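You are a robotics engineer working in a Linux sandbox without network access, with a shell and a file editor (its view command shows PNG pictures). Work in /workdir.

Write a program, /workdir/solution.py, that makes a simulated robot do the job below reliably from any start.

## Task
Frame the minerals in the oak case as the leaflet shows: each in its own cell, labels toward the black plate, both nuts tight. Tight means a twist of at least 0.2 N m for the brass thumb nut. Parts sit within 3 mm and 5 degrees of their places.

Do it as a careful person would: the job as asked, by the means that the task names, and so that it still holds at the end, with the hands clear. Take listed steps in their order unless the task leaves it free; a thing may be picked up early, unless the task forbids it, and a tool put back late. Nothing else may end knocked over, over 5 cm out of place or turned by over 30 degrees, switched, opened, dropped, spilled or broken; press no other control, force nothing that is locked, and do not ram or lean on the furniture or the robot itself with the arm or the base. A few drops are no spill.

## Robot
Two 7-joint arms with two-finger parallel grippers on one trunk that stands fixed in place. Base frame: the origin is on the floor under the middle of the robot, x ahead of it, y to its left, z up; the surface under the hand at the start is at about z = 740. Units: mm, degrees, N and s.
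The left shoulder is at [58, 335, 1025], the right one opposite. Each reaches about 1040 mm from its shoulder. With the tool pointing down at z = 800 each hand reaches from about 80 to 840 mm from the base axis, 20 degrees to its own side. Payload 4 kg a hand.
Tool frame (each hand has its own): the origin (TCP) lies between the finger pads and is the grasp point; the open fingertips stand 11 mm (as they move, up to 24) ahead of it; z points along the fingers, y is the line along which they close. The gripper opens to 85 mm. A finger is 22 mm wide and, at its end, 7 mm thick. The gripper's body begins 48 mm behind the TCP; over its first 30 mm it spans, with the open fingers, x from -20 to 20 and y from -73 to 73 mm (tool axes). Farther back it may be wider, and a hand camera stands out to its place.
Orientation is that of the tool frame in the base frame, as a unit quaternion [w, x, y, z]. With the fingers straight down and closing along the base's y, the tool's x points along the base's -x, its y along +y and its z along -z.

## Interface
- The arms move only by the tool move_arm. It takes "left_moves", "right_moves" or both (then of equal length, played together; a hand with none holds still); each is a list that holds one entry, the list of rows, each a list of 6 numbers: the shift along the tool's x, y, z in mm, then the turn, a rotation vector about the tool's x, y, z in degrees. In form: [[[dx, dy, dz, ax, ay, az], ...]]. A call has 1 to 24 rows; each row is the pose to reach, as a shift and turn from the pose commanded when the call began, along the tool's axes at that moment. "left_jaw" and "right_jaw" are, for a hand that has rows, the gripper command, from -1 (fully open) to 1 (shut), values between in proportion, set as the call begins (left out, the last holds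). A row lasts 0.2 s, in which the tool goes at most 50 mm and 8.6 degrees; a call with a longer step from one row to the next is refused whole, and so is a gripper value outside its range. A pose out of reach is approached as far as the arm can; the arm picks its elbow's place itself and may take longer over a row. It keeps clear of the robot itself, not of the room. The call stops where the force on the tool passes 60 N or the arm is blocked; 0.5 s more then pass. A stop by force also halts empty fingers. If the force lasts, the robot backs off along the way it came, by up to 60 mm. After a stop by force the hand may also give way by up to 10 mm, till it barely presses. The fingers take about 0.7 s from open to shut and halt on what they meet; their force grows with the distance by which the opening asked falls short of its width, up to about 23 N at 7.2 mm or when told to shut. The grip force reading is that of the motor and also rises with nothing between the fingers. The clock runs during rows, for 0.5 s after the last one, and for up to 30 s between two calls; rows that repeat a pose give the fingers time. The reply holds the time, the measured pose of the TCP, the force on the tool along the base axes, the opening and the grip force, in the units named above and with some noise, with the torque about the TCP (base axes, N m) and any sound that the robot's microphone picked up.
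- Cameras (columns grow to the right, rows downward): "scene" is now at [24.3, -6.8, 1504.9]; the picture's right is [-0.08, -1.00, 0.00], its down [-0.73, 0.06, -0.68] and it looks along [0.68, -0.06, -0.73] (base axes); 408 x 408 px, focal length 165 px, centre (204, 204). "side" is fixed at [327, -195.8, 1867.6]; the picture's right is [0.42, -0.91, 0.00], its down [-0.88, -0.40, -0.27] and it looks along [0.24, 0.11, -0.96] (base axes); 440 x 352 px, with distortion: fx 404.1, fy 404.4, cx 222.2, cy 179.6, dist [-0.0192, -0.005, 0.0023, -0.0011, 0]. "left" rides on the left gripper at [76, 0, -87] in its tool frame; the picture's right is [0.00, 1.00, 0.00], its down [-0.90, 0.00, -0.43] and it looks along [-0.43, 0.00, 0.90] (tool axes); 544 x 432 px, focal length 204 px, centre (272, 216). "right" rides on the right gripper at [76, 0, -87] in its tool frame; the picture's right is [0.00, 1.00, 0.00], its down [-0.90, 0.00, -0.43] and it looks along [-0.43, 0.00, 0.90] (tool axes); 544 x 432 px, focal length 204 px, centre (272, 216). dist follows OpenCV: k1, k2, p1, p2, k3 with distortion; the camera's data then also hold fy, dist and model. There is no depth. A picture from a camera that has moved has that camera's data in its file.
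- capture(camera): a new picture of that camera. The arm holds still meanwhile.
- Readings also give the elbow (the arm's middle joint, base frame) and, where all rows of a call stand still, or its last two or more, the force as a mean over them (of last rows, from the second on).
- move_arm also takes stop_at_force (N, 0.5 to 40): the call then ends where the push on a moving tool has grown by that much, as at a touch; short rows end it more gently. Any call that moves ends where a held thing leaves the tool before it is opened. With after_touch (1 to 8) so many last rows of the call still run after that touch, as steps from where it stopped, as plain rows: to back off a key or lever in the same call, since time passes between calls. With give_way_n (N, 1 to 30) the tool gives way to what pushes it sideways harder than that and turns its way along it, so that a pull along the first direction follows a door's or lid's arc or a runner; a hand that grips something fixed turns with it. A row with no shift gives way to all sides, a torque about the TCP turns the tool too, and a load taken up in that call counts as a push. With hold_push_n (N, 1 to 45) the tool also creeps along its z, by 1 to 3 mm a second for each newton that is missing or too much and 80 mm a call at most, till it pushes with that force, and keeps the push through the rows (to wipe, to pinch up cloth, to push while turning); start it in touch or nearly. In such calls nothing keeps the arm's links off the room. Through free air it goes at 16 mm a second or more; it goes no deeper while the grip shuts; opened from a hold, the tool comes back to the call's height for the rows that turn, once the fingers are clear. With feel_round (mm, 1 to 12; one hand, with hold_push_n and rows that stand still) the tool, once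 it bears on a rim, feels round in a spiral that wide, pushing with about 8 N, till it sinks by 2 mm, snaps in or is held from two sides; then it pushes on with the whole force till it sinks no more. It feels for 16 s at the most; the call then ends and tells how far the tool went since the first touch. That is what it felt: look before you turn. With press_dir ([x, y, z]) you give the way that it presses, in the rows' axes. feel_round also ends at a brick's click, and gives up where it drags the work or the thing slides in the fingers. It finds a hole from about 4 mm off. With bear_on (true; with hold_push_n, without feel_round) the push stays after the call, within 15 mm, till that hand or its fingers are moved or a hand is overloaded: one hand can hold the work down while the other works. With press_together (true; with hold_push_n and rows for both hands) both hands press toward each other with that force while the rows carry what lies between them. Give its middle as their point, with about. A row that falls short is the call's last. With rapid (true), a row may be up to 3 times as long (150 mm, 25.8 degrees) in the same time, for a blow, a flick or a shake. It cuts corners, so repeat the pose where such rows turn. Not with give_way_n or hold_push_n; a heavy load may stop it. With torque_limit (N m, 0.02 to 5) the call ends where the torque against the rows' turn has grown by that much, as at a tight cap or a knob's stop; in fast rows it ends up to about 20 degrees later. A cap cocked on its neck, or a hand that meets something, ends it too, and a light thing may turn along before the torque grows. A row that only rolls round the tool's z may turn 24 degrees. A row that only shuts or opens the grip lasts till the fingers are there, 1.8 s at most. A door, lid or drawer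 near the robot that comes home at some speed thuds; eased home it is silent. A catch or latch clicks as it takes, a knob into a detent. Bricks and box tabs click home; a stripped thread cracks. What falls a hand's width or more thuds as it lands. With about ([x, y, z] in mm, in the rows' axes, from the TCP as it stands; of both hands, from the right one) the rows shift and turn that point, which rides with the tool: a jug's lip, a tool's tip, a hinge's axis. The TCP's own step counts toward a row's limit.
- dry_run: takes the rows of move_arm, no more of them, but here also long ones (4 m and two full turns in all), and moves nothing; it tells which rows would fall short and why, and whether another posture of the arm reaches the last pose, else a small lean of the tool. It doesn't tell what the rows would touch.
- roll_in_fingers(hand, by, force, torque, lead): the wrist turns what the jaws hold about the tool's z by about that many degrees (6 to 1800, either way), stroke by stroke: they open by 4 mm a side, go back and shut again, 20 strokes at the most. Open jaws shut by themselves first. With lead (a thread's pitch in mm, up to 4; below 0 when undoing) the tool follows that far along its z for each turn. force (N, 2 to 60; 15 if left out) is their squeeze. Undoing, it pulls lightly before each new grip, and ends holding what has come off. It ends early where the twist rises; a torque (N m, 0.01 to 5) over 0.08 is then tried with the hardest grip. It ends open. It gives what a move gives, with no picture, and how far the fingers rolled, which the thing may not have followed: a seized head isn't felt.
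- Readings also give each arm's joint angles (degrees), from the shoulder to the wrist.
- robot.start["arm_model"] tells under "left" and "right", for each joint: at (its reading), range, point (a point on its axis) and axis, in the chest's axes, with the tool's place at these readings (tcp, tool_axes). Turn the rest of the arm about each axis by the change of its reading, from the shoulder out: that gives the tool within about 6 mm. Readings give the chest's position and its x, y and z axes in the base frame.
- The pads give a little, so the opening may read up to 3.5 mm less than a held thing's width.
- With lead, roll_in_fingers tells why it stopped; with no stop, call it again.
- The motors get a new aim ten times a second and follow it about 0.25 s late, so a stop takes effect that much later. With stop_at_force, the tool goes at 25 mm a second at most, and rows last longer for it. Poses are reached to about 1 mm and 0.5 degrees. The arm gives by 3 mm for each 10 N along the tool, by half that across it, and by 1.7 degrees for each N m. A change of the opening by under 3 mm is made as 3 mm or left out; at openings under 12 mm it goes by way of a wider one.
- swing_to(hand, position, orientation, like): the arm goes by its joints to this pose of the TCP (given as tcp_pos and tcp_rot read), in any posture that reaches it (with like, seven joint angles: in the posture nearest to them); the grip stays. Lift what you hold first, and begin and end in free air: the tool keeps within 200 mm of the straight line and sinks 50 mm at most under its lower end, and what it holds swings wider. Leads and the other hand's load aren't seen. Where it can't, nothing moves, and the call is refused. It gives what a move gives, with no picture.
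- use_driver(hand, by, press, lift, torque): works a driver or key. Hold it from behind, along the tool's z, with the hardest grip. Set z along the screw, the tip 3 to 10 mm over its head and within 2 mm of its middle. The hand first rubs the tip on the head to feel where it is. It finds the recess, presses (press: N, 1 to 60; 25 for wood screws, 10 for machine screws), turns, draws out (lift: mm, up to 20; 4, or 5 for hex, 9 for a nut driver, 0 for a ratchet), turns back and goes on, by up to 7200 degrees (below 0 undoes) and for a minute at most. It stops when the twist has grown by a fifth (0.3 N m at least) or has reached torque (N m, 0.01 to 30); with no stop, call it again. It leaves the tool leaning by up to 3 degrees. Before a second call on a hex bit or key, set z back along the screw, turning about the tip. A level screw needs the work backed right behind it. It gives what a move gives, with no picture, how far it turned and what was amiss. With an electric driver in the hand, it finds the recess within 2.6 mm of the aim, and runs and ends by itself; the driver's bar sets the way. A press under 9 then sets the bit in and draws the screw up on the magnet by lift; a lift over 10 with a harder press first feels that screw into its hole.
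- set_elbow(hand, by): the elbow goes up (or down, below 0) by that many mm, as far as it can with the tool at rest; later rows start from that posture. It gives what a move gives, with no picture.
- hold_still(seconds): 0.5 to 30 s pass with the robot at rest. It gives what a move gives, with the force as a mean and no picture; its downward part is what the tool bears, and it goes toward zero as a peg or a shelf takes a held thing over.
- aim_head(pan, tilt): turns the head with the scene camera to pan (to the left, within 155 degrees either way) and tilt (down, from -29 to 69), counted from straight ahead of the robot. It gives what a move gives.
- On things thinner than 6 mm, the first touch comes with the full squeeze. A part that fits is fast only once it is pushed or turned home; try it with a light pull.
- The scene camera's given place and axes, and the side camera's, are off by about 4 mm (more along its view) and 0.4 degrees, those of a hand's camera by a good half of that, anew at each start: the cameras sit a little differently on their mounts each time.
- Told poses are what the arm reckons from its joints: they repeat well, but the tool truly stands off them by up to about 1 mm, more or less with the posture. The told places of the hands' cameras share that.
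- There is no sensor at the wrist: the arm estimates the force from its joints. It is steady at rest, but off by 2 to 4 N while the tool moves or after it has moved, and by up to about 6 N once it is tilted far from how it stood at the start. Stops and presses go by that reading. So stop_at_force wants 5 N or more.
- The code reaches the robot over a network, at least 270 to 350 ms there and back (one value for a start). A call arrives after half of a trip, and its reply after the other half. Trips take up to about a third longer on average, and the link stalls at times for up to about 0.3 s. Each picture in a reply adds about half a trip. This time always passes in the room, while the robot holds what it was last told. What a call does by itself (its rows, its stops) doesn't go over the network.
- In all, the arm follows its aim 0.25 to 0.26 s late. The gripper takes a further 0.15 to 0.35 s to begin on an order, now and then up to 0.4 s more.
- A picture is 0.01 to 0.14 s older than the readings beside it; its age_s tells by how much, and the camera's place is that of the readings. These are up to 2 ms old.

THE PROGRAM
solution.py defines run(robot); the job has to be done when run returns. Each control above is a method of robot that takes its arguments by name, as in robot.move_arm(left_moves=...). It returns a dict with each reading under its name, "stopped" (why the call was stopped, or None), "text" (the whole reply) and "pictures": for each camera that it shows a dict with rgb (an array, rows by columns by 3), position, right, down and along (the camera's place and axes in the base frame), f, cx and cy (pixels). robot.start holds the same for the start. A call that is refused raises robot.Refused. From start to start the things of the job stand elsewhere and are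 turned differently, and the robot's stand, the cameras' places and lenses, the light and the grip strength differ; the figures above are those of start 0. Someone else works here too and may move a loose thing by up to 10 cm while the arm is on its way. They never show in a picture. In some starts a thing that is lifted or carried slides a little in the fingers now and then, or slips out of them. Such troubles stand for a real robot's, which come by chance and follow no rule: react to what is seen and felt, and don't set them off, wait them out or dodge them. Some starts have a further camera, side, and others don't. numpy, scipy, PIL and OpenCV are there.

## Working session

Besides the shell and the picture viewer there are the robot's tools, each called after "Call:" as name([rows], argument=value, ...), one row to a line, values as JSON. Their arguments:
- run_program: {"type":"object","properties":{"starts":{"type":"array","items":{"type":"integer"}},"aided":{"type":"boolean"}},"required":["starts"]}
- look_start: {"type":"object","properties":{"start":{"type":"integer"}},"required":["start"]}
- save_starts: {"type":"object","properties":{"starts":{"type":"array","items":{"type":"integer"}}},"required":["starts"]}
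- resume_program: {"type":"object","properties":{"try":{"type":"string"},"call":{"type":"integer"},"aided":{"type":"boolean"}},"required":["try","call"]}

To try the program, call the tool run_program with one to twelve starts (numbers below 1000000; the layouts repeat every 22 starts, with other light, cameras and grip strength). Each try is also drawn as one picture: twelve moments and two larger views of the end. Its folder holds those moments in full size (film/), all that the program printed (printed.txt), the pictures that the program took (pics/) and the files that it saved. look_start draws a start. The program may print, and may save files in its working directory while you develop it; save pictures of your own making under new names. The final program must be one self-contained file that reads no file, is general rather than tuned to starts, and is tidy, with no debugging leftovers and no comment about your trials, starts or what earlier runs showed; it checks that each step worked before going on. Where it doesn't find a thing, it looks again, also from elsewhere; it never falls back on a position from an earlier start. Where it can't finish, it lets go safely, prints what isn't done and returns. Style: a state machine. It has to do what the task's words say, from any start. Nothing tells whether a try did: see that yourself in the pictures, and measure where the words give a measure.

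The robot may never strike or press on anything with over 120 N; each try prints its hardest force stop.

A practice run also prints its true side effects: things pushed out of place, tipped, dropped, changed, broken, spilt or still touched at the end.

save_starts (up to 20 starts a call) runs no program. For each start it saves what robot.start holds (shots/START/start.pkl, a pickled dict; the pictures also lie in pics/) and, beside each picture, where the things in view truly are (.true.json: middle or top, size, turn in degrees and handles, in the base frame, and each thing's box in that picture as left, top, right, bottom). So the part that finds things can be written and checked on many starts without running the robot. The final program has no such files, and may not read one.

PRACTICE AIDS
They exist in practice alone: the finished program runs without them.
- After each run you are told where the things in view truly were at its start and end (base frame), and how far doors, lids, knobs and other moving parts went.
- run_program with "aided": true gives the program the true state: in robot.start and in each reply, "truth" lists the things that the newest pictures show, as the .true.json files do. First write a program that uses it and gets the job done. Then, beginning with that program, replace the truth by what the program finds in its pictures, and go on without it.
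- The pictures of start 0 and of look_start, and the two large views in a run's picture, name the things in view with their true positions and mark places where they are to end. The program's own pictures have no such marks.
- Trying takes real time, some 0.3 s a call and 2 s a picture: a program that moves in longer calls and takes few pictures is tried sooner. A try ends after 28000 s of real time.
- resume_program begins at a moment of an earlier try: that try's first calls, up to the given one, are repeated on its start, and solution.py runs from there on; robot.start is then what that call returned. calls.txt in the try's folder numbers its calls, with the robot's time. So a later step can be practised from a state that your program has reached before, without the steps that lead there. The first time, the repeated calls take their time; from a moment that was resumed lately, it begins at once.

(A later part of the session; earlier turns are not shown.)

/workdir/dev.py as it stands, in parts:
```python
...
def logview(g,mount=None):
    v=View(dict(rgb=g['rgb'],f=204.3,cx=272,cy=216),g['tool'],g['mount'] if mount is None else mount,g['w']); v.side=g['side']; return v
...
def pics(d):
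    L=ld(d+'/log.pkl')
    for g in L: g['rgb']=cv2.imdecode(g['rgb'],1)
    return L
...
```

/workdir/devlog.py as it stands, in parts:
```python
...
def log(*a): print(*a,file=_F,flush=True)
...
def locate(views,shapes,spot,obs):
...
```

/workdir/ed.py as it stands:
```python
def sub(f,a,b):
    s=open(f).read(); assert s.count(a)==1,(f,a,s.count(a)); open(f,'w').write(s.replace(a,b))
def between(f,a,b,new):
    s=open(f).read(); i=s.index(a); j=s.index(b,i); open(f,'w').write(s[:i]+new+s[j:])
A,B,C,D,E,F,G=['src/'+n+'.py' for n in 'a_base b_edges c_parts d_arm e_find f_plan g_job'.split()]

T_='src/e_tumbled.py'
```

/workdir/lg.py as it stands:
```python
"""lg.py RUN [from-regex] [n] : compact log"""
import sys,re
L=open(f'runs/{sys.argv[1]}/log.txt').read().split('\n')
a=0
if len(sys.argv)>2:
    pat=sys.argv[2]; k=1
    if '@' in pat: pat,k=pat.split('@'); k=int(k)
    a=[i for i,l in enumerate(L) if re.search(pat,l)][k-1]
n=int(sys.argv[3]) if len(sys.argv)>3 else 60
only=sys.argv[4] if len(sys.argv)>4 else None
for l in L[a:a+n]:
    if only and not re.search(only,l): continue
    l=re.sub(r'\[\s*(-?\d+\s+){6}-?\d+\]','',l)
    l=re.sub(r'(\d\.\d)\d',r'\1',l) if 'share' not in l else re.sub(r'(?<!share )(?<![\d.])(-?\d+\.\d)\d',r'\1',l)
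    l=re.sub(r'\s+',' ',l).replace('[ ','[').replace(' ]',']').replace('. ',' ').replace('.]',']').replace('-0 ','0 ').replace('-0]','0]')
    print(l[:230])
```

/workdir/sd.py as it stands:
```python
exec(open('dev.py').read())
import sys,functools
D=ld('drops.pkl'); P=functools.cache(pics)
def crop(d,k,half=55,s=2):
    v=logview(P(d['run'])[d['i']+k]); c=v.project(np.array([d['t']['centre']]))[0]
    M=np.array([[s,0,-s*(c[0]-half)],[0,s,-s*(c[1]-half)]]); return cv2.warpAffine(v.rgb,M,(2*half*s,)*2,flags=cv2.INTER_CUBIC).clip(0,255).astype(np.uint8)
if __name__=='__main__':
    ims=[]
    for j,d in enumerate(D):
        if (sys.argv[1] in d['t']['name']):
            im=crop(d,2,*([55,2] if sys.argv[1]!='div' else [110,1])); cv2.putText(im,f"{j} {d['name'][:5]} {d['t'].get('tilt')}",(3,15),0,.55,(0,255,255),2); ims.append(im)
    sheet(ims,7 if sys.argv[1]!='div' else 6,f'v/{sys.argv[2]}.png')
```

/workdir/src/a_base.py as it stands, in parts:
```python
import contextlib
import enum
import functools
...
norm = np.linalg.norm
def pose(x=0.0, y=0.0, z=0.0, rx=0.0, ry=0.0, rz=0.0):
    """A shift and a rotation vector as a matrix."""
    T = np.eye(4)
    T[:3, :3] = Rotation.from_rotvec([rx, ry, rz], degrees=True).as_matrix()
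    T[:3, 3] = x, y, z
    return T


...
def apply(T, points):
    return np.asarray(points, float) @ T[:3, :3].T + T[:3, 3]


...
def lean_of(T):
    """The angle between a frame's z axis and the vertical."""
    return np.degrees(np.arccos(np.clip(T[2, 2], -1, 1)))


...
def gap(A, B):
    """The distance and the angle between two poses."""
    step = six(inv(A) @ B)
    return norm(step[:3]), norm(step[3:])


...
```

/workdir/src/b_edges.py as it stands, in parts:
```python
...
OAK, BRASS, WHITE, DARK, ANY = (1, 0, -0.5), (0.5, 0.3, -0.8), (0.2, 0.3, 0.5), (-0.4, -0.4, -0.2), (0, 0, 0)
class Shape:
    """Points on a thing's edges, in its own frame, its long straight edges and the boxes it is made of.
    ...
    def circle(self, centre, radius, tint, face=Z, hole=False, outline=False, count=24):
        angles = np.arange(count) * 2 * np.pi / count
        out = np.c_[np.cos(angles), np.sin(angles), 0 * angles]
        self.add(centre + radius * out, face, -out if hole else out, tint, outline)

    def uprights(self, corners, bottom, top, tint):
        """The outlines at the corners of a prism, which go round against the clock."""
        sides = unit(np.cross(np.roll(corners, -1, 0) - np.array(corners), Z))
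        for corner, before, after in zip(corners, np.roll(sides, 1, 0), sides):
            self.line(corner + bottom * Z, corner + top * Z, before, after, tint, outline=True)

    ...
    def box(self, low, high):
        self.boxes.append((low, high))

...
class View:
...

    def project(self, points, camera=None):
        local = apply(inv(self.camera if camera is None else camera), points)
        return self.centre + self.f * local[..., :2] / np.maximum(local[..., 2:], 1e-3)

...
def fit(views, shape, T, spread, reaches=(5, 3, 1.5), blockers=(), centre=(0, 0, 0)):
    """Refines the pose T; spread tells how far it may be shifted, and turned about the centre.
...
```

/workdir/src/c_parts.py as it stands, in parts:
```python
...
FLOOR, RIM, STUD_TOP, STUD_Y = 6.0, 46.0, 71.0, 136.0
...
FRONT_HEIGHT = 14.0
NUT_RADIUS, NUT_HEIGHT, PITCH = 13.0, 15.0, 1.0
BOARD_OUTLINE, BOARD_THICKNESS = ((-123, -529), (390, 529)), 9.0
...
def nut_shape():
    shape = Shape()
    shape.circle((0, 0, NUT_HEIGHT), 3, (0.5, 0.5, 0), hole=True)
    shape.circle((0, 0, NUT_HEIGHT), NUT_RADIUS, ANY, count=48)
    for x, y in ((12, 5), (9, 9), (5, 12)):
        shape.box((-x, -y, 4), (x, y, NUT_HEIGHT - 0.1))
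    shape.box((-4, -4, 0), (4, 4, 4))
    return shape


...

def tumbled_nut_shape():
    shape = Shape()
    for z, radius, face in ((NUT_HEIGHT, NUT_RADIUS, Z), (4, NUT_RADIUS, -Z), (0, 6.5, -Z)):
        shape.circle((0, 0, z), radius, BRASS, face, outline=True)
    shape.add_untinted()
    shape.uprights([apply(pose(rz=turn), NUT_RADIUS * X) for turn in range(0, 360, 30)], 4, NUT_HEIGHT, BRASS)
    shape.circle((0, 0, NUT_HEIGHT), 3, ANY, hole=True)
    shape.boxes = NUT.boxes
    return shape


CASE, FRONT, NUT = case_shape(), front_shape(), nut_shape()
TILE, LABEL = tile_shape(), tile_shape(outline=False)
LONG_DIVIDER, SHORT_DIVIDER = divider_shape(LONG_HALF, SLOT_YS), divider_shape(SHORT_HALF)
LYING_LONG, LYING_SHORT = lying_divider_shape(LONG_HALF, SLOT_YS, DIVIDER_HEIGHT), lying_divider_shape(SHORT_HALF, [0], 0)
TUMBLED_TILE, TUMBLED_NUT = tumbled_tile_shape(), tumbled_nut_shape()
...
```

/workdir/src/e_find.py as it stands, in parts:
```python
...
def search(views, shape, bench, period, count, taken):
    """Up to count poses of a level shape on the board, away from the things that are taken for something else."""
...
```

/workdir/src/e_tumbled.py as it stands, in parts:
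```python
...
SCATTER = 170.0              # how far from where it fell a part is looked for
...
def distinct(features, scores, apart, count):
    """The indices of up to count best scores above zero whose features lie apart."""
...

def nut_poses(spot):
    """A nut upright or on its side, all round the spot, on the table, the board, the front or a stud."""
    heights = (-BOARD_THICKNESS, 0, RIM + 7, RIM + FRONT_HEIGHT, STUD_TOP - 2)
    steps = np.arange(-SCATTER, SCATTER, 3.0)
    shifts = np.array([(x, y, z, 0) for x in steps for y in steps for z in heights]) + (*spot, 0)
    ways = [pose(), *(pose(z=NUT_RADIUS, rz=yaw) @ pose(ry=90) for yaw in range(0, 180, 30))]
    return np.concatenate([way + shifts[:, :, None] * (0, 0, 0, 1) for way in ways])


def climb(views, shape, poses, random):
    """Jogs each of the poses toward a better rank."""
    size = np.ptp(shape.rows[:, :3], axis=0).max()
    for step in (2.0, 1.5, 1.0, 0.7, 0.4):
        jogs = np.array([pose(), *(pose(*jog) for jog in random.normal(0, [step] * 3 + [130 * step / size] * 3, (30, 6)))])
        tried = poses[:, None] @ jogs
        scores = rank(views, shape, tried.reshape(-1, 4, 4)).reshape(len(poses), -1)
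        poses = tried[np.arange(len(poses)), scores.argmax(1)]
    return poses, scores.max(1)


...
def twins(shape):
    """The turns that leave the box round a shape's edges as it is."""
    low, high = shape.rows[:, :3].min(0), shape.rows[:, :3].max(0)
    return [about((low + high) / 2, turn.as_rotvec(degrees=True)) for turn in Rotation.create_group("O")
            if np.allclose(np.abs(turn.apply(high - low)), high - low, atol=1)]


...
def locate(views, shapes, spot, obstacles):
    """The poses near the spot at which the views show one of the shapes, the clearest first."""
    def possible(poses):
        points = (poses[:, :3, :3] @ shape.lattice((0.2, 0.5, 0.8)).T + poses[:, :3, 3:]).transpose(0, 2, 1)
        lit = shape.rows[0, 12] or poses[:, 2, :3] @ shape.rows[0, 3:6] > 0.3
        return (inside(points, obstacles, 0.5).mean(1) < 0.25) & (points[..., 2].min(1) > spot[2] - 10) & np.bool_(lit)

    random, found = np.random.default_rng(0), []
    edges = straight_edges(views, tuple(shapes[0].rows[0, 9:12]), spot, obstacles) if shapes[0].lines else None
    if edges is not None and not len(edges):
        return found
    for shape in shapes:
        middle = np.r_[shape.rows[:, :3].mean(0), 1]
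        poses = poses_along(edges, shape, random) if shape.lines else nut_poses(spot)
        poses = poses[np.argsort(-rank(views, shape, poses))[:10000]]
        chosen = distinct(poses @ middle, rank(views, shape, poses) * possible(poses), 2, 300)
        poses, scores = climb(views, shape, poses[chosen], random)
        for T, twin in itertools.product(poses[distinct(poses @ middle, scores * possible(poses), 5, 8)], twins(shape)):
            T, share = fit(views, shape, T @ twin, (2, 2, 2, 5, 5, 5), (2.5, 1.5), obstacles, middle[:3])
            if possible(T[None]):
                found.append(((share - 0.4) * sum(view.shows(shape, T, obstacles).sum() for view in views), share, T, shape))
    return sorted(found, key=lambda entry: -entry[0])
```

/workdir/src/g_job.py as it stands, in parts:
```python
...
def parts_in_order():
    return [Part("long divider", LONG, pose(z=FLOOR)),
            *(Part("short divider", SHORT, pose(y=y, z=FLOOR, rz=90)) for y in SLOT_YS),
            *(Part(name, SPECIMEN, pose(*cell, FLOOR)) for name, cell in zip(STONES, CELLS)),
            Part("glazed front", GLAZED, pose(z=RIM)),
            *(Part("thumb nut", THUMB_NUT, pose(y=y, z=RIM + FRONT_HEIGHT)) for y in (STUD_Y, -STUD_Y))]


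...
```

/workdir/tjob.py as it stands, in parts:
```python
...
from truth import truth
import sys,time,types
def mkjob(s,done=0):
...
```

```bash
cd /workdir && for k in NUT TILE FRONT LONG_DIVIDER SHORT_DIVIDER; do echo $k; for w in best approach; do grep -h " $w $k share" runs/03*/log.txt runs/04*/log.txt | awk '{print $5}' | sort -n | head -14 | tr '\n' ' '; echo; done; done; grep -E "pic(16[0-2]|10[2-4]) " runs/040_start4/log.txt | cut -c1-150; cat tloc.py; cat mkdrops.py; cat tl.sh
```

```text
NUT
0.50 0.51 0.54 0.79 0.83 0.96 1.00 1.00 1.00 1.00 1.00 1.00 1.00 1.00 
0.53 0.65 0.85 0.92 0.93 0.94 0.97 0.99 1.00 1.00 1.00 1.00 1.00 1.00 
TILE
0.62 0.67 0.68 0.69 0.73 0.73 0.75 0.76 0.76 0.76 0.76 0.77 0.77 0.79 
0.00 0.00 0.16 0.53 0.58 0.64 0.67 0.68 0.71 0.73 0.74 0.74 0.76 0.77 
FRONT
0.87 0.87 0.89 0.92 0.93 0.96 0.97 0.97 0.97 0.97 0.97 0.97 0.98 0.98 
0.79 0.82 0.83 0.83 0.85 0.85 0.87 0.87 0.89 0.90 0.92 0.92 0.93 0.93 
LONG_DIVIDER
0.99 0.99 1.00 1.00 1.00 1.00 1.00 1.00 1.00 1.00 1.00 1.00 1.00 1.00 
0.97 0.98 0.98 0.99 1.00 1.00 1.00 1.00 1.00 1.00 1.00 1.00 1.00 1.00 
SHORT_DIVIDER
1.00 1.00 1.00 1.00 1.00 1.00 1.00 1.00 1.00 1.00 1.00 1.00 1.00 1.00 
1.00 1.00 1.00 1.00 1.00 1.00 1.00 1.00 1.00 1.00 1.00 1.00 1.00 1.00 
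    pic103 best NUT share 0.50 n 72 d [-0.6   6.99  0.    0.    0.    0.  ] at [ 500.97 -634.32  749.21    0.  ]
    pic161 best NUT share 0.83 n 72 d [1.11 0.46 0.   0.   0.   0.  ] at [ 648.32 -375.02  749.21    0.  ]
    pic162 approach NUT share 0.65 n 72 d [ 0.65 -0.01  0.    0.    0.    0.  ] at [ 648.96 -375.03  749.21    0.  ]
from sd import *
import time
def known(d):
    """obstacles from truth: level things other than the fallen one; other fallen ones as boxes"""
    K=ld(d['run']+'/kept.pkl')[1]; k=K[min(K)]; obs=[(k['case'],CASE.boxes),(k['case'],LEAFLET),*k['feet']]
    for t in d['all']:
        n=t['name']; sh=LONG_DIVIDER if 'long' in n else SHORT_DIVIDER if 'short' in n else FRONT if 'glazed' in n else NUT if 'nut' in n else TILE if n.endswith('specimen') else None
        if t is d['t'] or sh is None: continue
        if not t.get('tilt'): obs.append((pose(*t['centre'][:2],t['foot_top_z'][0]-749+k['board'],rz=t['yaw']+90),sh.boxes))
        else:
            for j,e in enumerate(D):
                if e['run']==d['run'] and e['t']['name']==n and norm(np.subtract(e['t']['centre'],t['centre']))<2.5 and os.path.exists(f'/tmp/ok{j}.pkl'): obs.append((ld(f'/tmp/ok{j}.pkl'),sh.boxes))
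    return obs,k['board']
_se=straight_edges
def cached(views,tint,spot,obs):
    f=f'/tmp/edges{j}.pkl'
    if not os.path.exists(f): pickle.dump(_se(views,tint,spot,obs),open(f,'wb'))
    return ld(f)
import sd; sd.straight_edges=cached
if __name__=='__main__':
  ims=[]; R={}
  for j in (eval(sys.argv[1]) if sys.argv[1:] else range(len(D))):
    d=D[j]; n=d['t']['name']; sh=(LONG_DIVIDER,LYING_LONG) if 'long' in n else (SHORT_DIVIDER,LYING_SHORT) if 'short' in n else (FRONT,) if 'glazed' in n else (TUMBLED_NUT,) if 'nut' in n else (TUMBLED_TILE,)
    views=[logview(g) for g in P(d['run'])[d['i']:d['i']+5]]; obs,board=known(d); t0=time.time()
    r=locate(views,sh,np.r_[d['spot'],board],obs); c=(0,0,d['t']['size'][2]/2)
    def who(T):
        p=apply(T,c); t=min(d['all'],key=lambda t:norm(t['centre']-p)); return t,norm(t['centre']-p)
    r=[e for e in r if who(e[2])[0] is d['t'] or who(e[2])[1]>25 or not who(e[2])[0].get('tilt')]
    f=lambda e:f"{e[0]:.0f}/{e[1]:.2f} e{norm(apply(e[2],c)-d['t']['centre']):.1f} t{lean_of(e[2]):.0f}"+(str(apply(inv(obs[0][0])@e[2],c).round().astype(int)) if norm(apply(e[2],c)-d['t']['centre'])>35 else '')
    ok=r and norm(apply(r[0][2],c)-d['t']['centre'])<3 and abs(lean_of(r[0][2])-d['t'].get('tilt',0))<5
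    far=[e for e in r if norm(apply(e[2],c)-d['t']['centre'])>35]
    print(j,n[:5],d['t'].get('tilt'),'ok ' if ok else 'BAD',' | '.join(map(f,r[:1]+[e for e in r if e[2][:3,2]@r[0][2][:3,2]<.9][:1]+far[:1])),f'{time.time()-t0:.0f}s',flush=True)
    if ok: pickle.dump(r[0][2],open(f'/tmp/ok{j}.pkl','wb'))
exec(open('dev.py').read())
import sys
D=[]
for r in sorted(sum((glob.glob(f'runs/{a}*') for a in sys.argv[1:]),[])):
    L=ld(r+'/log.pkl'); i=0
    while i<len(L):
        if L[i]['tag'].startswith('recover'):
            name=L[i]['tag'][8:]; G=L[i:i+5]
            T=[]
            for g in G:
                for t in g['truth']:
                    if not any(u['name']==t['name'] and norm(np.subtract(u['centre'],t['centre']))<3 for u in T): T.append(t)
            tl=G[2]['tool']; d=tl[:3,0]*(1,1,0); spot=tl[:3,3]+40*d/norm(d)
            t=min([t for t in T if name[:4] in t['name'] and name.split()[-1][:4] in t['name']],key=lambda t:norm(t['centre']-spot))
            D.append(dict(run=r,i=i,name=name,t=t,all=T,spot=spot[:2]))
            print(len(D)-1,r[5:],i,name,'off',(t['centre'][:2]-spot[:2]).round(),'tilt',t.get('tilt'),'z',np.subtract(t['foot_top_z'],749))
            i+=5
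        else: i+=1
pickle.dump(D,open('drops.pkl','wb'))
export OMP_NUM_THREADS=1; N=$(python -c "import pickle;print(len(pickle.load(open('drops.pkl','rb'))))"); (python tloc.py "range(${1:-0},$N,2)" > /tmp/a.txt 2>&1 & python tloc.py "range(${1:-0}+1,$N,2)" >/tmp/b.txt 2>&1; wait); sort -n /tmp/a.txt /tmp/b.txt
```

```bash
cd /workdir && cat > t.py <<'E'
from ed import *
between(C,'def tumbled_nut_shape','CASE, FRONT, NUT =','''def tumbled_nut_shape():
    """A nut from any side: its head, its collar and both ends of its hole."""
    shape = Shape()
    for z, radius, face in ((NUT_HEIGHT, NUT_RADIUS, Z), (4, NUT_RADIUS, -Z), (0, 8.7, -Z)):
        shape.circle((0, 0, z), radius, BRASS, face, outline=True)
    shape.uprights([apply(pose(rz=turn), NUT_RADIUS * X) for turn in range(0, 360, 30)], 4, NUT_HEIGHT, BRASS)
    for z, radius, face in ((NUT_HEIGHT, NUT_RADIUS, Z), (4, NUT_RADIUS, -Z)):
        shape.circle((0, 0, z), radius, ANY, face)
    for z, face in ((NUT_HEIGHT, Z), (0, -Z)):
        shape.circle((0, 0, z), 3, ANY, face, hole=True, count=16)
    shape.boxes = NUT.boxes
    return shape


''')
sub(C,'shape.box((-4, -4, 0), (4, 4, 4))','shape.box((-6, -6, 0.1), (6, 6, 4))')
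between(T_,'def nut_poses','def climb','''def nut_poses(spot):
    """A nut on either end or on its side, all round the spot: on the table, the board, the glass, the front or a stud."""
    heights = (-BOARD_THICKNESS, 0, RIM + 3, RIM + FRONT_HEIGHT, STUD_TOP - 5)
    steps = np.arange(-SCATTER, SCATTER, 3.0)
    shifts = np.array([(x, y, z, 0) for x in steps for y in steps for z in heights]) + (*spot, 0)
    ways = [pose(), pose(z=NUT_HEIGHT, rx=180), *(pose(z=NUT_RADIUS, rz=yaw) @ pose(ry=90) for yaw in range(0, 360, 40))]
    return np.concatenate([way + shifts[:, :, None] * (0, 0, 0, 1) for way in ways])


''')
E
python t.py; cat > tseek.py <<'E'
"""tseek.py NAME RUN... : locate again on the logged seeks"""
from tjob import *
name=sys.argv[1]
for run in sys.argv[2:]:
    run,_,only=run.partition(':'); L=pics('runs/'+run)
    for i,g in enumerate(L):
        if 'locate' not in g or not re.search(name,g['tag']) or only and i not in eval(only+','): continue
        pn=g['tag'].split(' ',1)[1]; kind=next(p.kind for p in parts_in_order() if p.name==pn)
        V=[logview(h) for h in L[i:i+5]]; spot,obs=g['locate'][:2]; t0=time.time(); r=locate(V,kind.tumbled,spot,obs)
        T=[t for h in L[i:i+5] for t in h['truth'] if pn.split()[-1][:4] in t['name'] and pn[:4] in t['name']]; c=(0,0,T[0]['size'][2]/2)
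        def f(e):
            p=apply(e[2],c); t=min(T,key=lambda t:norm(t['centre']-p)); return f"{e[0]:.0f}/{e[1]:.2f} e{norm(p-t['centre']):.1f} {lean_of(e[2]):.0f}/{t.get('tilt')}"
        print(run,i,pn[:5],' | '.join(map(f,r[:1]+[e for e in r if e[2][:3,2]@r[0][2][:3,2]<.5][:1]+[e for e in r if gap(e[2],r[0][2])[0]>35][:1])),f'{time.time()-t0:.0f}s',flush=True)
E
sed -i 's/^import sys,time,types/import sys,time,types,re/' tjob.py; export OMP_NUM_THREADS=1; python tseek.py nut 040_start4 > t2.txt & python tseek.py nut 040_start5; wait; cat t2.txt
```

```text
040_start5 100 thumb 155/0.83 e0.5 1/0 | 66/0.56 e5.6 169/0 | -24/0.30 e198.3 111/0 22s
040_start5 105 thumb 157/0.84 e0.8 2/0 | 94/0.62 e3.7 178/0 | -47/0.23 e151.5 111/0 20s
040_start5 118 thumb 160/0.84 e1.2 1/0 | 102/0.64 e3.8 179/0 21s
040_start5 141 thumb 153/0.82 e1.0 1/0 | 81/0.59 e4.9 179/0 | -37/0.18 e165.4 103/0 20s
040_start5 191 thumb 173/0.89 e1.0 0/0 | 108/0.66 e4.1 179/0 | -32/0.27 e219.5 75/0 21s
040_start4 90 thumb 14/0.44 e1.5 91/90 | 10/0.43 e3.3 91/90 | -34/0.27 e108.9 105/90 22s
040_start4 112 thumb 60/0.56 e1.1 90/90 | 8/0.42 e9.0 25/90 | 3/0.41 e13.6 173/0 20s
040_start4 117 thumb 6/0.43 e358.4 66/90 | -18/0.33 e355.4 113/90 | 1/0.40 e342.8 65/90 20s
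040_start4 130 thumb 25/0.48 e2.9 94/90 | -8/0.38 e12.3 16/90 | -34/0.27 e137.2 109/90 20s
040_start4 135 thumb 34/0.51 e1.8 89/90 | 19/0.46 e4.1 89/90 | -27/0.30 e94.0 105/90 21s
040_start4 148 thumb 140/0.73 e0.8 177/180 | 129/0.75 e3.2 5/180 21s
040_start4 171 thumb 128/0.89 e1.2 1/0 | 88/0.67 e4.8 179/0 | -4/0.00 e251.5 102/0 21s
040_start4 203 thumb 132/0.76 e1.0 1/0 | 60/0.54 e5.1 179/0 | -25/0.29 e193.5 89/0 21s
040_start4 241 thumb 140/0.73 e1.1 180/180 | 92/0.65 e1.1 12/180 | -33/0.28 e133.1 109/180 21s
040_start4 254 thumb 141/0.73 e1.2 179/180 | 77/0.61 e0.2 10/180 | -32/0.28 e161.1 98/0 19s
040_start4 267 thumb 137/0.72 e1.2 179/180 | 60/0.56 e0.5 10/180 | -27/0.31 e161.3 74/0 20s
```

```bash
cd /workdir && cat > t.py <<'E'
from ed import *
sub(B,'''    def project(self, points''','''    def by_ratios(self):
        """The same view with its edges measured by ratios of brightness, so that they count as much in the shade."""
        view = copy.copy(self)
        view.smooth = cv2.GaussianBlur(220 * np.log(self.rgb + 40), (0, 0), 0.7)
        return view

    def project(self, points''')
sub(A,'import enum','import copy\nimport enum')
sub(T_,'random, found = np.random.default_rng(0), []','views, random, found = [view.by_ratios() for view in views], np.random.default_rng(0), []')
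E
python t.py; export OMP_NUM_THREADS=1; python tseek.py nut 040_start4:90,112,130,135,148,241 > t2.txt & python tseek.py nut 040_start5:100,191 040_start4:117,203,254; wait; cat t2.txt; cat sd.py
```

```text
040_start5 100 thumb 86/0.64 e0.5 4/0 | 49/0.52 e6.4 167/0 | -37/0.27 e200.0 112/0 22s
040_start5 191 thumb 76/0.61 e1.0 1/0 | 17/0.44 e5.9 172/0 | -26/0.29 e219.4 76/0 21s
040_start4 117 thumb 1/0.40 e296.5 106/90 | -6/0.36 e354.9 58/90 | -6/0.36 e354.9 58/90 21s
040_start4 203 thumb 94/0.66 e1.2 2/0 | 39/0.49 e5.7 177/0 | -20/0.33 e180.3 110/0 20s
040_start4 254 thumb 96/0.63 e1.4 179/180 | 54/0.54 e0.7 9/180 | -5/0.38 e160.7 96/0 20s
040_start4 90 thumb 97/0.71 e1.1 90/90 | 34/0.49 e5.8 16/90 | -5/0.39 e108.0 85/90 21s
040_start4 112 thumb 165/0.85 e1.4 90/90 | 66/0.57 e4.3 70/90 | 19/0.52 e13.1 172/0 20s
040_start4 130 thumb 91/0.72 e1.0 90/90 | 23/0.46 e12.6 15/90 | -15/0.31 e219.3 101/90 21s
040_start4 135 thumb 90/0.68 e1.5 88/90 | 51/0.55 e4.4 93/90 | -28/0.33 e93.1 84/90 19s
040_start4 148 thumb 98/0.66 e1.5 17/180 | 77/0.58 e0.7 173/180 20s
040_start4 241 thumb 113/0.66 e1.2 179/180 | 70/0.59 e0.6 12/180 | -28/0.32 e132.8 82/180 18s
exec(open('dev.py').read())
import sys,functools
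D=ld('drops.pkl'); P=functools.cache(pics)
def crop(d,k,half=55,s=2):
    v=logview(P(d['run'])[d['i']+k]); c=v.project(np.array([d['t']['centre']]))[0]
    M=np.array([[s,0,-s*(c[0]-half)],[0,s,-s*(c[1]-half)]]); return cv2.warpAffine(v.rgb,M,(2*half*s,)*2,flags=cv2.INTER_CUBIC).clip(0,255).astype(np.uint8)
if __name__=='__main__':
    ims=[]
    for j,d in enumerate(D):
        if (sys.argv[1] in d['t']['name']):
            im=crop(d,2,*([55,2] if sys.argv[1]!='div' else [110,1])); cv2.putText(im,f"{j} {d['name'][:5]} {d['t'].get('tilt')}",(3,15),0,.55,(0,255,255),2); ims.append(im)
    sheet(ims,7 if sys.argv[1]!='div' else 6,f'v/{sys.argv[2]}.png')
```

```bash
cd /workdir && cat > t.py <<'E'
from ed import *
between(B,'    def by_ratios','    def project','''    def by_hue(self):
        """The same view with its colours as ratios, so that they count as much in the shade."""
        view, logs = copy.copy(self), cv2.GaussianBlur(220 * np.log(self.rgb + 40), (0, 0), 0.7)
        view.smooth = logs + (self.smooth - logs).mean(2, keepdims=True)
        return view

''')
sub(T_,'by_ratios','by_hue')
E
python t.py; export OMP_NUM_THREADS=1; python tseek.py nut 040_start4:90,112,130,135,148,241 > t2.txt & python tseek.py nut 040_start5:100,191 040_start4:117,203,254; wait; cat t2.txt
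```

```text
040_start5 100 thumb 131/0.76 e0.3 1/0 | 53/0.52 e6.6 167/0 | -31/0.30 e200.0 112/0 20s
040_start5 191 thumb 106/0.70 e1.0 1/0 | 32/0.47 e5.7 172/0 | -27/0.29 e219.1 76/0 20s
040_start4 117 thumb 4/0.41 e296.7 104/90 | -8/0.34 e354.8 58/90 | -8/0.34 e354.8 58/90 21s
040_start4 203 thumb 91/0.65 e1.1 1/0 | 48/0.51 e5.6 177/0 | -22/0.32 e180.3 112/0 21s
040_start4 254 thumb 100/0.64 e1.3 179/180 | 39/0.51 e0.7 9/180 | -4/0.39 e169.8 110/0 21s
040_start4 90 thumb 89/0.68 e1.2 90/90 | 39/0.51 e5.8 15/90 | -28/0.29 e108.7 99/90 20s
040_start4 112 thumb 163/0.84 e1.3 90/90 | 74/0.59 e4.2 72/90 | 19/0.52 e12.4 175/0 19s
040_start4 130 thumb 83/0.69 e1.0 91/90 | 23/0.46 e6.2 109/90 | -21/0.28 e219.4 100/90 21s
040_start4 135 thumb 93/0.69 e1.5 88/90 | 53/0.56 e4.3 93/90 | -29/0.33 e93.1 84/90 21s
040_start4 148 thumb 99/0.67 e1.5 16/180 | 81/0.59 e0.9 173/180 22s
040_start4 241 thumb 115/0.67 e1.1 179/180 | 64/0.57 e0.5 12/180 | -40/0.29 e132.5 82/180 23s
```

```bash
cd /workdir && cat > t.py <<'E'
from ed import *
sub(C,'3, ANY, face, hole=True, count=16','3, ANY, face, hole=True, count=36')
sub(T_,'views, random, found = [view.by_hue() for view in views], np.random.default_rng(0), []','random, found = np.random.default_rng(0), []\n    renderings = views, [view.by_hue() for view in views]')
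sub(T_,'''        for T, twin in itertools.product(poses[distinct(poses @ middle, scores * possible(poses), 5, 8)], twins(shape)):
            T, share = fit(views, shape,''','''        poses = poses[distinct(poses @ middle, scores * possible(poses), 5, 8)]
        for T, twin, rendering in itertools.product(poses, twins(shape), renderings):
            T, share = fit(rendering, shape,''')
E
python t.py; export OMP_NUM_THREADS=1; python tseek.py nut 040_start4:90,112,130,135,148,241 > t2.txt & python tseek.py nut 040_start5:100,191 040_start4:117,203,254; wait; cat t2.txt
```

```text
040_start5 100 thumb 217/0.87 e0.5 0/0 | 109/0.61 e0.8 176/0 29s
040_start5 191 thumb 231/0.91 e1.0 0/0 | 97/0.58 e0.1 173/0 | -11/0.36 e213.6 102/0 32s
040_start4 117 thumb 27/0.48 e296.1 103/90 | 23/0.48 e360.9 65/90 | 23/0.48 e360.9 65/90 31s
040_start4 203 thumb 192/0.81 e1.0 1/0 | 75/0.54 e5.0 178/0 | -9/0.36 e149.7 112/0 32s
040_start4 254 thumb 205/0.79 e1.2 179/180 | 112/0.64 e0.8 6/180 | -3/0.39 e132.9 113/180 33s
040_start4 90 thumb 77/0.60 e1.3 88/90 | 10/0.43 e4.7 107/90 | -21/0.35 e90.4 88/90 28s
040_start4 112 thumb 198/0.84 e1.1 90/90 | 84/0.57 e4.4 72/90 | 11/0.44 e127.5 106/90 31s
040_start4 130 thumb 92/0.68 e0.8 91/90 | 27/0.46 e3.0 93/90 | -16/0.35 e137.9 83/90 32s
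040_start4 135 thumb 102/0.67 e1.3 89/90 | 64/0.57 e4.3 92/90 | -25/0.32 e113.0 106/90 31s
040_start4 148 thumb 209/0.80 e1.0 178/180 | 168/0.76 e0.6 11/180 33s
040_start4 241 thumb 200/0.78 e1.1 180/180 | 126/0.66 e1.1 13/180 | -30/0.29 e210.9 111/180 33s
```

```bash
cd /workdir && python lg.py 040_start4 "lean 45>70" 12 | cut -c1-200; python lg.py 040_start4 "lean 15>70" 30 | cut -c1-170 | grep -v elbow
```

```text
 PLAN thumb nut right aside RESCUE w 26.0/42 cost 5.6 tip [3.4 0.9 13.0] pitch 45 tilt 0 lean 45>70 to [29 -195 10 -48 48 53] yaw pick -103 put 74 slack 289 196
approach_fallen thumb nut [4344s]
 #753 swing<stand_off<approach_fallen r 2655.1 [535.2 -274.9 923.9] [41.3 30.2 -97.6] F [-1.7 2.3 1.8] w 85.1 0.1 
 #754 jaws<stand_off<approach_fallen r 2658.0 [535.1 -274.8 924] [41.3 30.2 -97.6] F [-1.8 2.3 1.9] w 42.0 0.1 
 #755 stand_off<approach_fallen r 2660.2 [534.2 -274.8 856.2] [40.6 30.2 -97.3] F [0.2 -0.1 2.3] w 42.0 0.1 
grasp thumb nut [4395s]
 #756 take_hold<grasp r 2663.5 [544.8 -239.5 822.1] [40.8 30.4 -97.8] F [-1.5 -1.2 4.1] w 42.0 0.0 stopped in row 8 (right hand): TOUCH 
 #757 take_hold<grasp r 2665.7 [534.7 -275.7 856] [40.8 30.2 -97.4] F [-1.2 0 1] w 42.0 0.1 
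recover thumb nut [4405s]
 #758 rise<recover r 2667.3 [534.7 -274.9 909.3] [40.8 30.2 -97.3] F [-2.1 -1.1 2] w 42.0 0.1 
survey thumb nut [4407s]
 #759 jaws<survey r 2669.8 [534.6 -274.9 909.1] [40.8 30.3 -97.3] F [-2 -1.1 2.1] w 84.8 0.2 
 PLAN thumb nut right aside RESCUE w 26.0/42 cost 5.8 tip [4.8 0 8.2] pitch 75 tilt 0 lean 15>70 to [119 -270 4 0 5 0] yaw pick 107 put -1 slack 272 396
approach_fallen thumb nut [1894s]
 #372 swing<stand_off<approach_fallen r 1302.7 [514 -348.3 923.9] [-10.2 13.4 105.5] F [-1.3 -2.7 -0.3] w 85.1 0.1 
 #373 jaws<stand_off<approach_fallen r 1305.2 [513.9 -348.4 924] [-10.1 13.4 105.5] F [-1.2 -2.7 -0.4] w 42.0 0.1 
 #374 stand_off<approach_fallen r 1307.8 [513.2 -347.5 833.6] [-10 13.6 105.5] F [0.2 -0.8 1.3] w 42.0 0.1 
grasp thumb nut [1929s]
 #375 take_hold<grasp r 1311.0 [514.1 -361.4 780.1] [-10 13.6 105.5] F [-1 0.8 1.4] w 42.0 0.0 
 #376 jaws<take_hold<grasp r 1313.3 [513.8 -361.4 780.4] [-10 13.6 105.5] F [-1 0.9 1.5] w 26.0 32.8 
lift thumb nut [1936s]
 #377 lift r 1315.3 [514.5 -361.1 805.5] [-10 13.4 105.5] F [-1.8 -0.2 -2.6] w 26.0 32.6 
carry thumb nut [1940s]
 #378 carry r 1316.9 [514.1 -361.4 863.1] [-10 13.6 105.5] F [0.8 -0.4 -1.8] w 26.0 32.2 
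 #379 carry r 1318.4 [514.5 -361.4 936.3] [-10 13.6 105.5] F [-0.2 -0.7 -2.4] w 26.0 32.6 
 #380 swing<go<carry r 1328.0 [644.7 -404.9 923.9] [-0.7 -69.9 -0.6] F [-1.5 0.2 -1.8] w 26.0 32.9 
 #381 carry r 1329.8 [644.8 -404.2 850.7] [-0.2 -70.2 -0.7] F [-1.9 -1.5 1] w 26.0 33.3 
set_aside thumb nut [1966s]
 #382 set_aside r 1335.2 [645.1 -404.6 769.9] [-0.7 -69.8 -1.2] F [-3.7 -0.1 2.2] w 26.0 33.0 stopped in row 21 (right hand): TOUCH 
release thumb nut [1975s]
 #383 jaws<release r 1337.4 [644.3 -404.1 770.2] [-0.6 -69.8 -1.1] F [-3.4 -0.2 1.4] w 33.9 0.0 
 #384 jaws<release r 1339.7 [644.3 -404.1 770.2] [-0.6 -69.8 -1.1] F [-3.4 -0.1 1.4] w 47.9 0.0 
 #385 release r 1342.5 [592 -403.7 789] [-0.7 -69.8 -1.2] F [-0.8 -0.7 -0.4] w 47.9 0.1 
 #386 rise<release r 1344.1 [592.2 -403.4 819.5] [-0.7 -69.8 -1.2] F [-1.4 0.7 -1] w 47.9 0.1 
 #387 rise<release r 1346.2 [592.4 -403.3 909.8] [-0.7 -69.9 -1.2] F [-2 0.6 -0.1] w 47.9 0.0 
survey thumb nut [1992s]
 #388 jaws<survey r 1348.6 [592.4 -403.4 909.6] [-0.7 -69.9 -1.2] F [-2 0.6 -0.2] w 84.8 0.0 
 #389 swing<survey r 1355.6 [430.2 -60.1 990.1] [0.1 -30 0.1] F [-0.9 0.5 0] w 84.8 0.0 
 #391 swing<survey r 1361.5 [429.9 -349.9 990.5] [0.1 -29.8 -0.1] F [-1.8 0 0.8] w 84.8 0.2 
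 #393 swing<survey r 1365.1 [559.9 -209.7 949.3] [-0.1 -24.9 0.1] F [-1.5 -0.5 -0.5] w 84.8 0.0 
 #395 swing<survey r 1370.3 [339.9 49.9 970.2] [-0.1 -35.2 -0.1] F [-1.9 -0.5 -0.5] w 84.8 0.1 
 #397 swing<use<survey r 1377.8 [349.7 -399.6 1029.5] [-0.3 -0.2 -0.2] F [1.3 -0.2 0] w 84.8 0.0 
```

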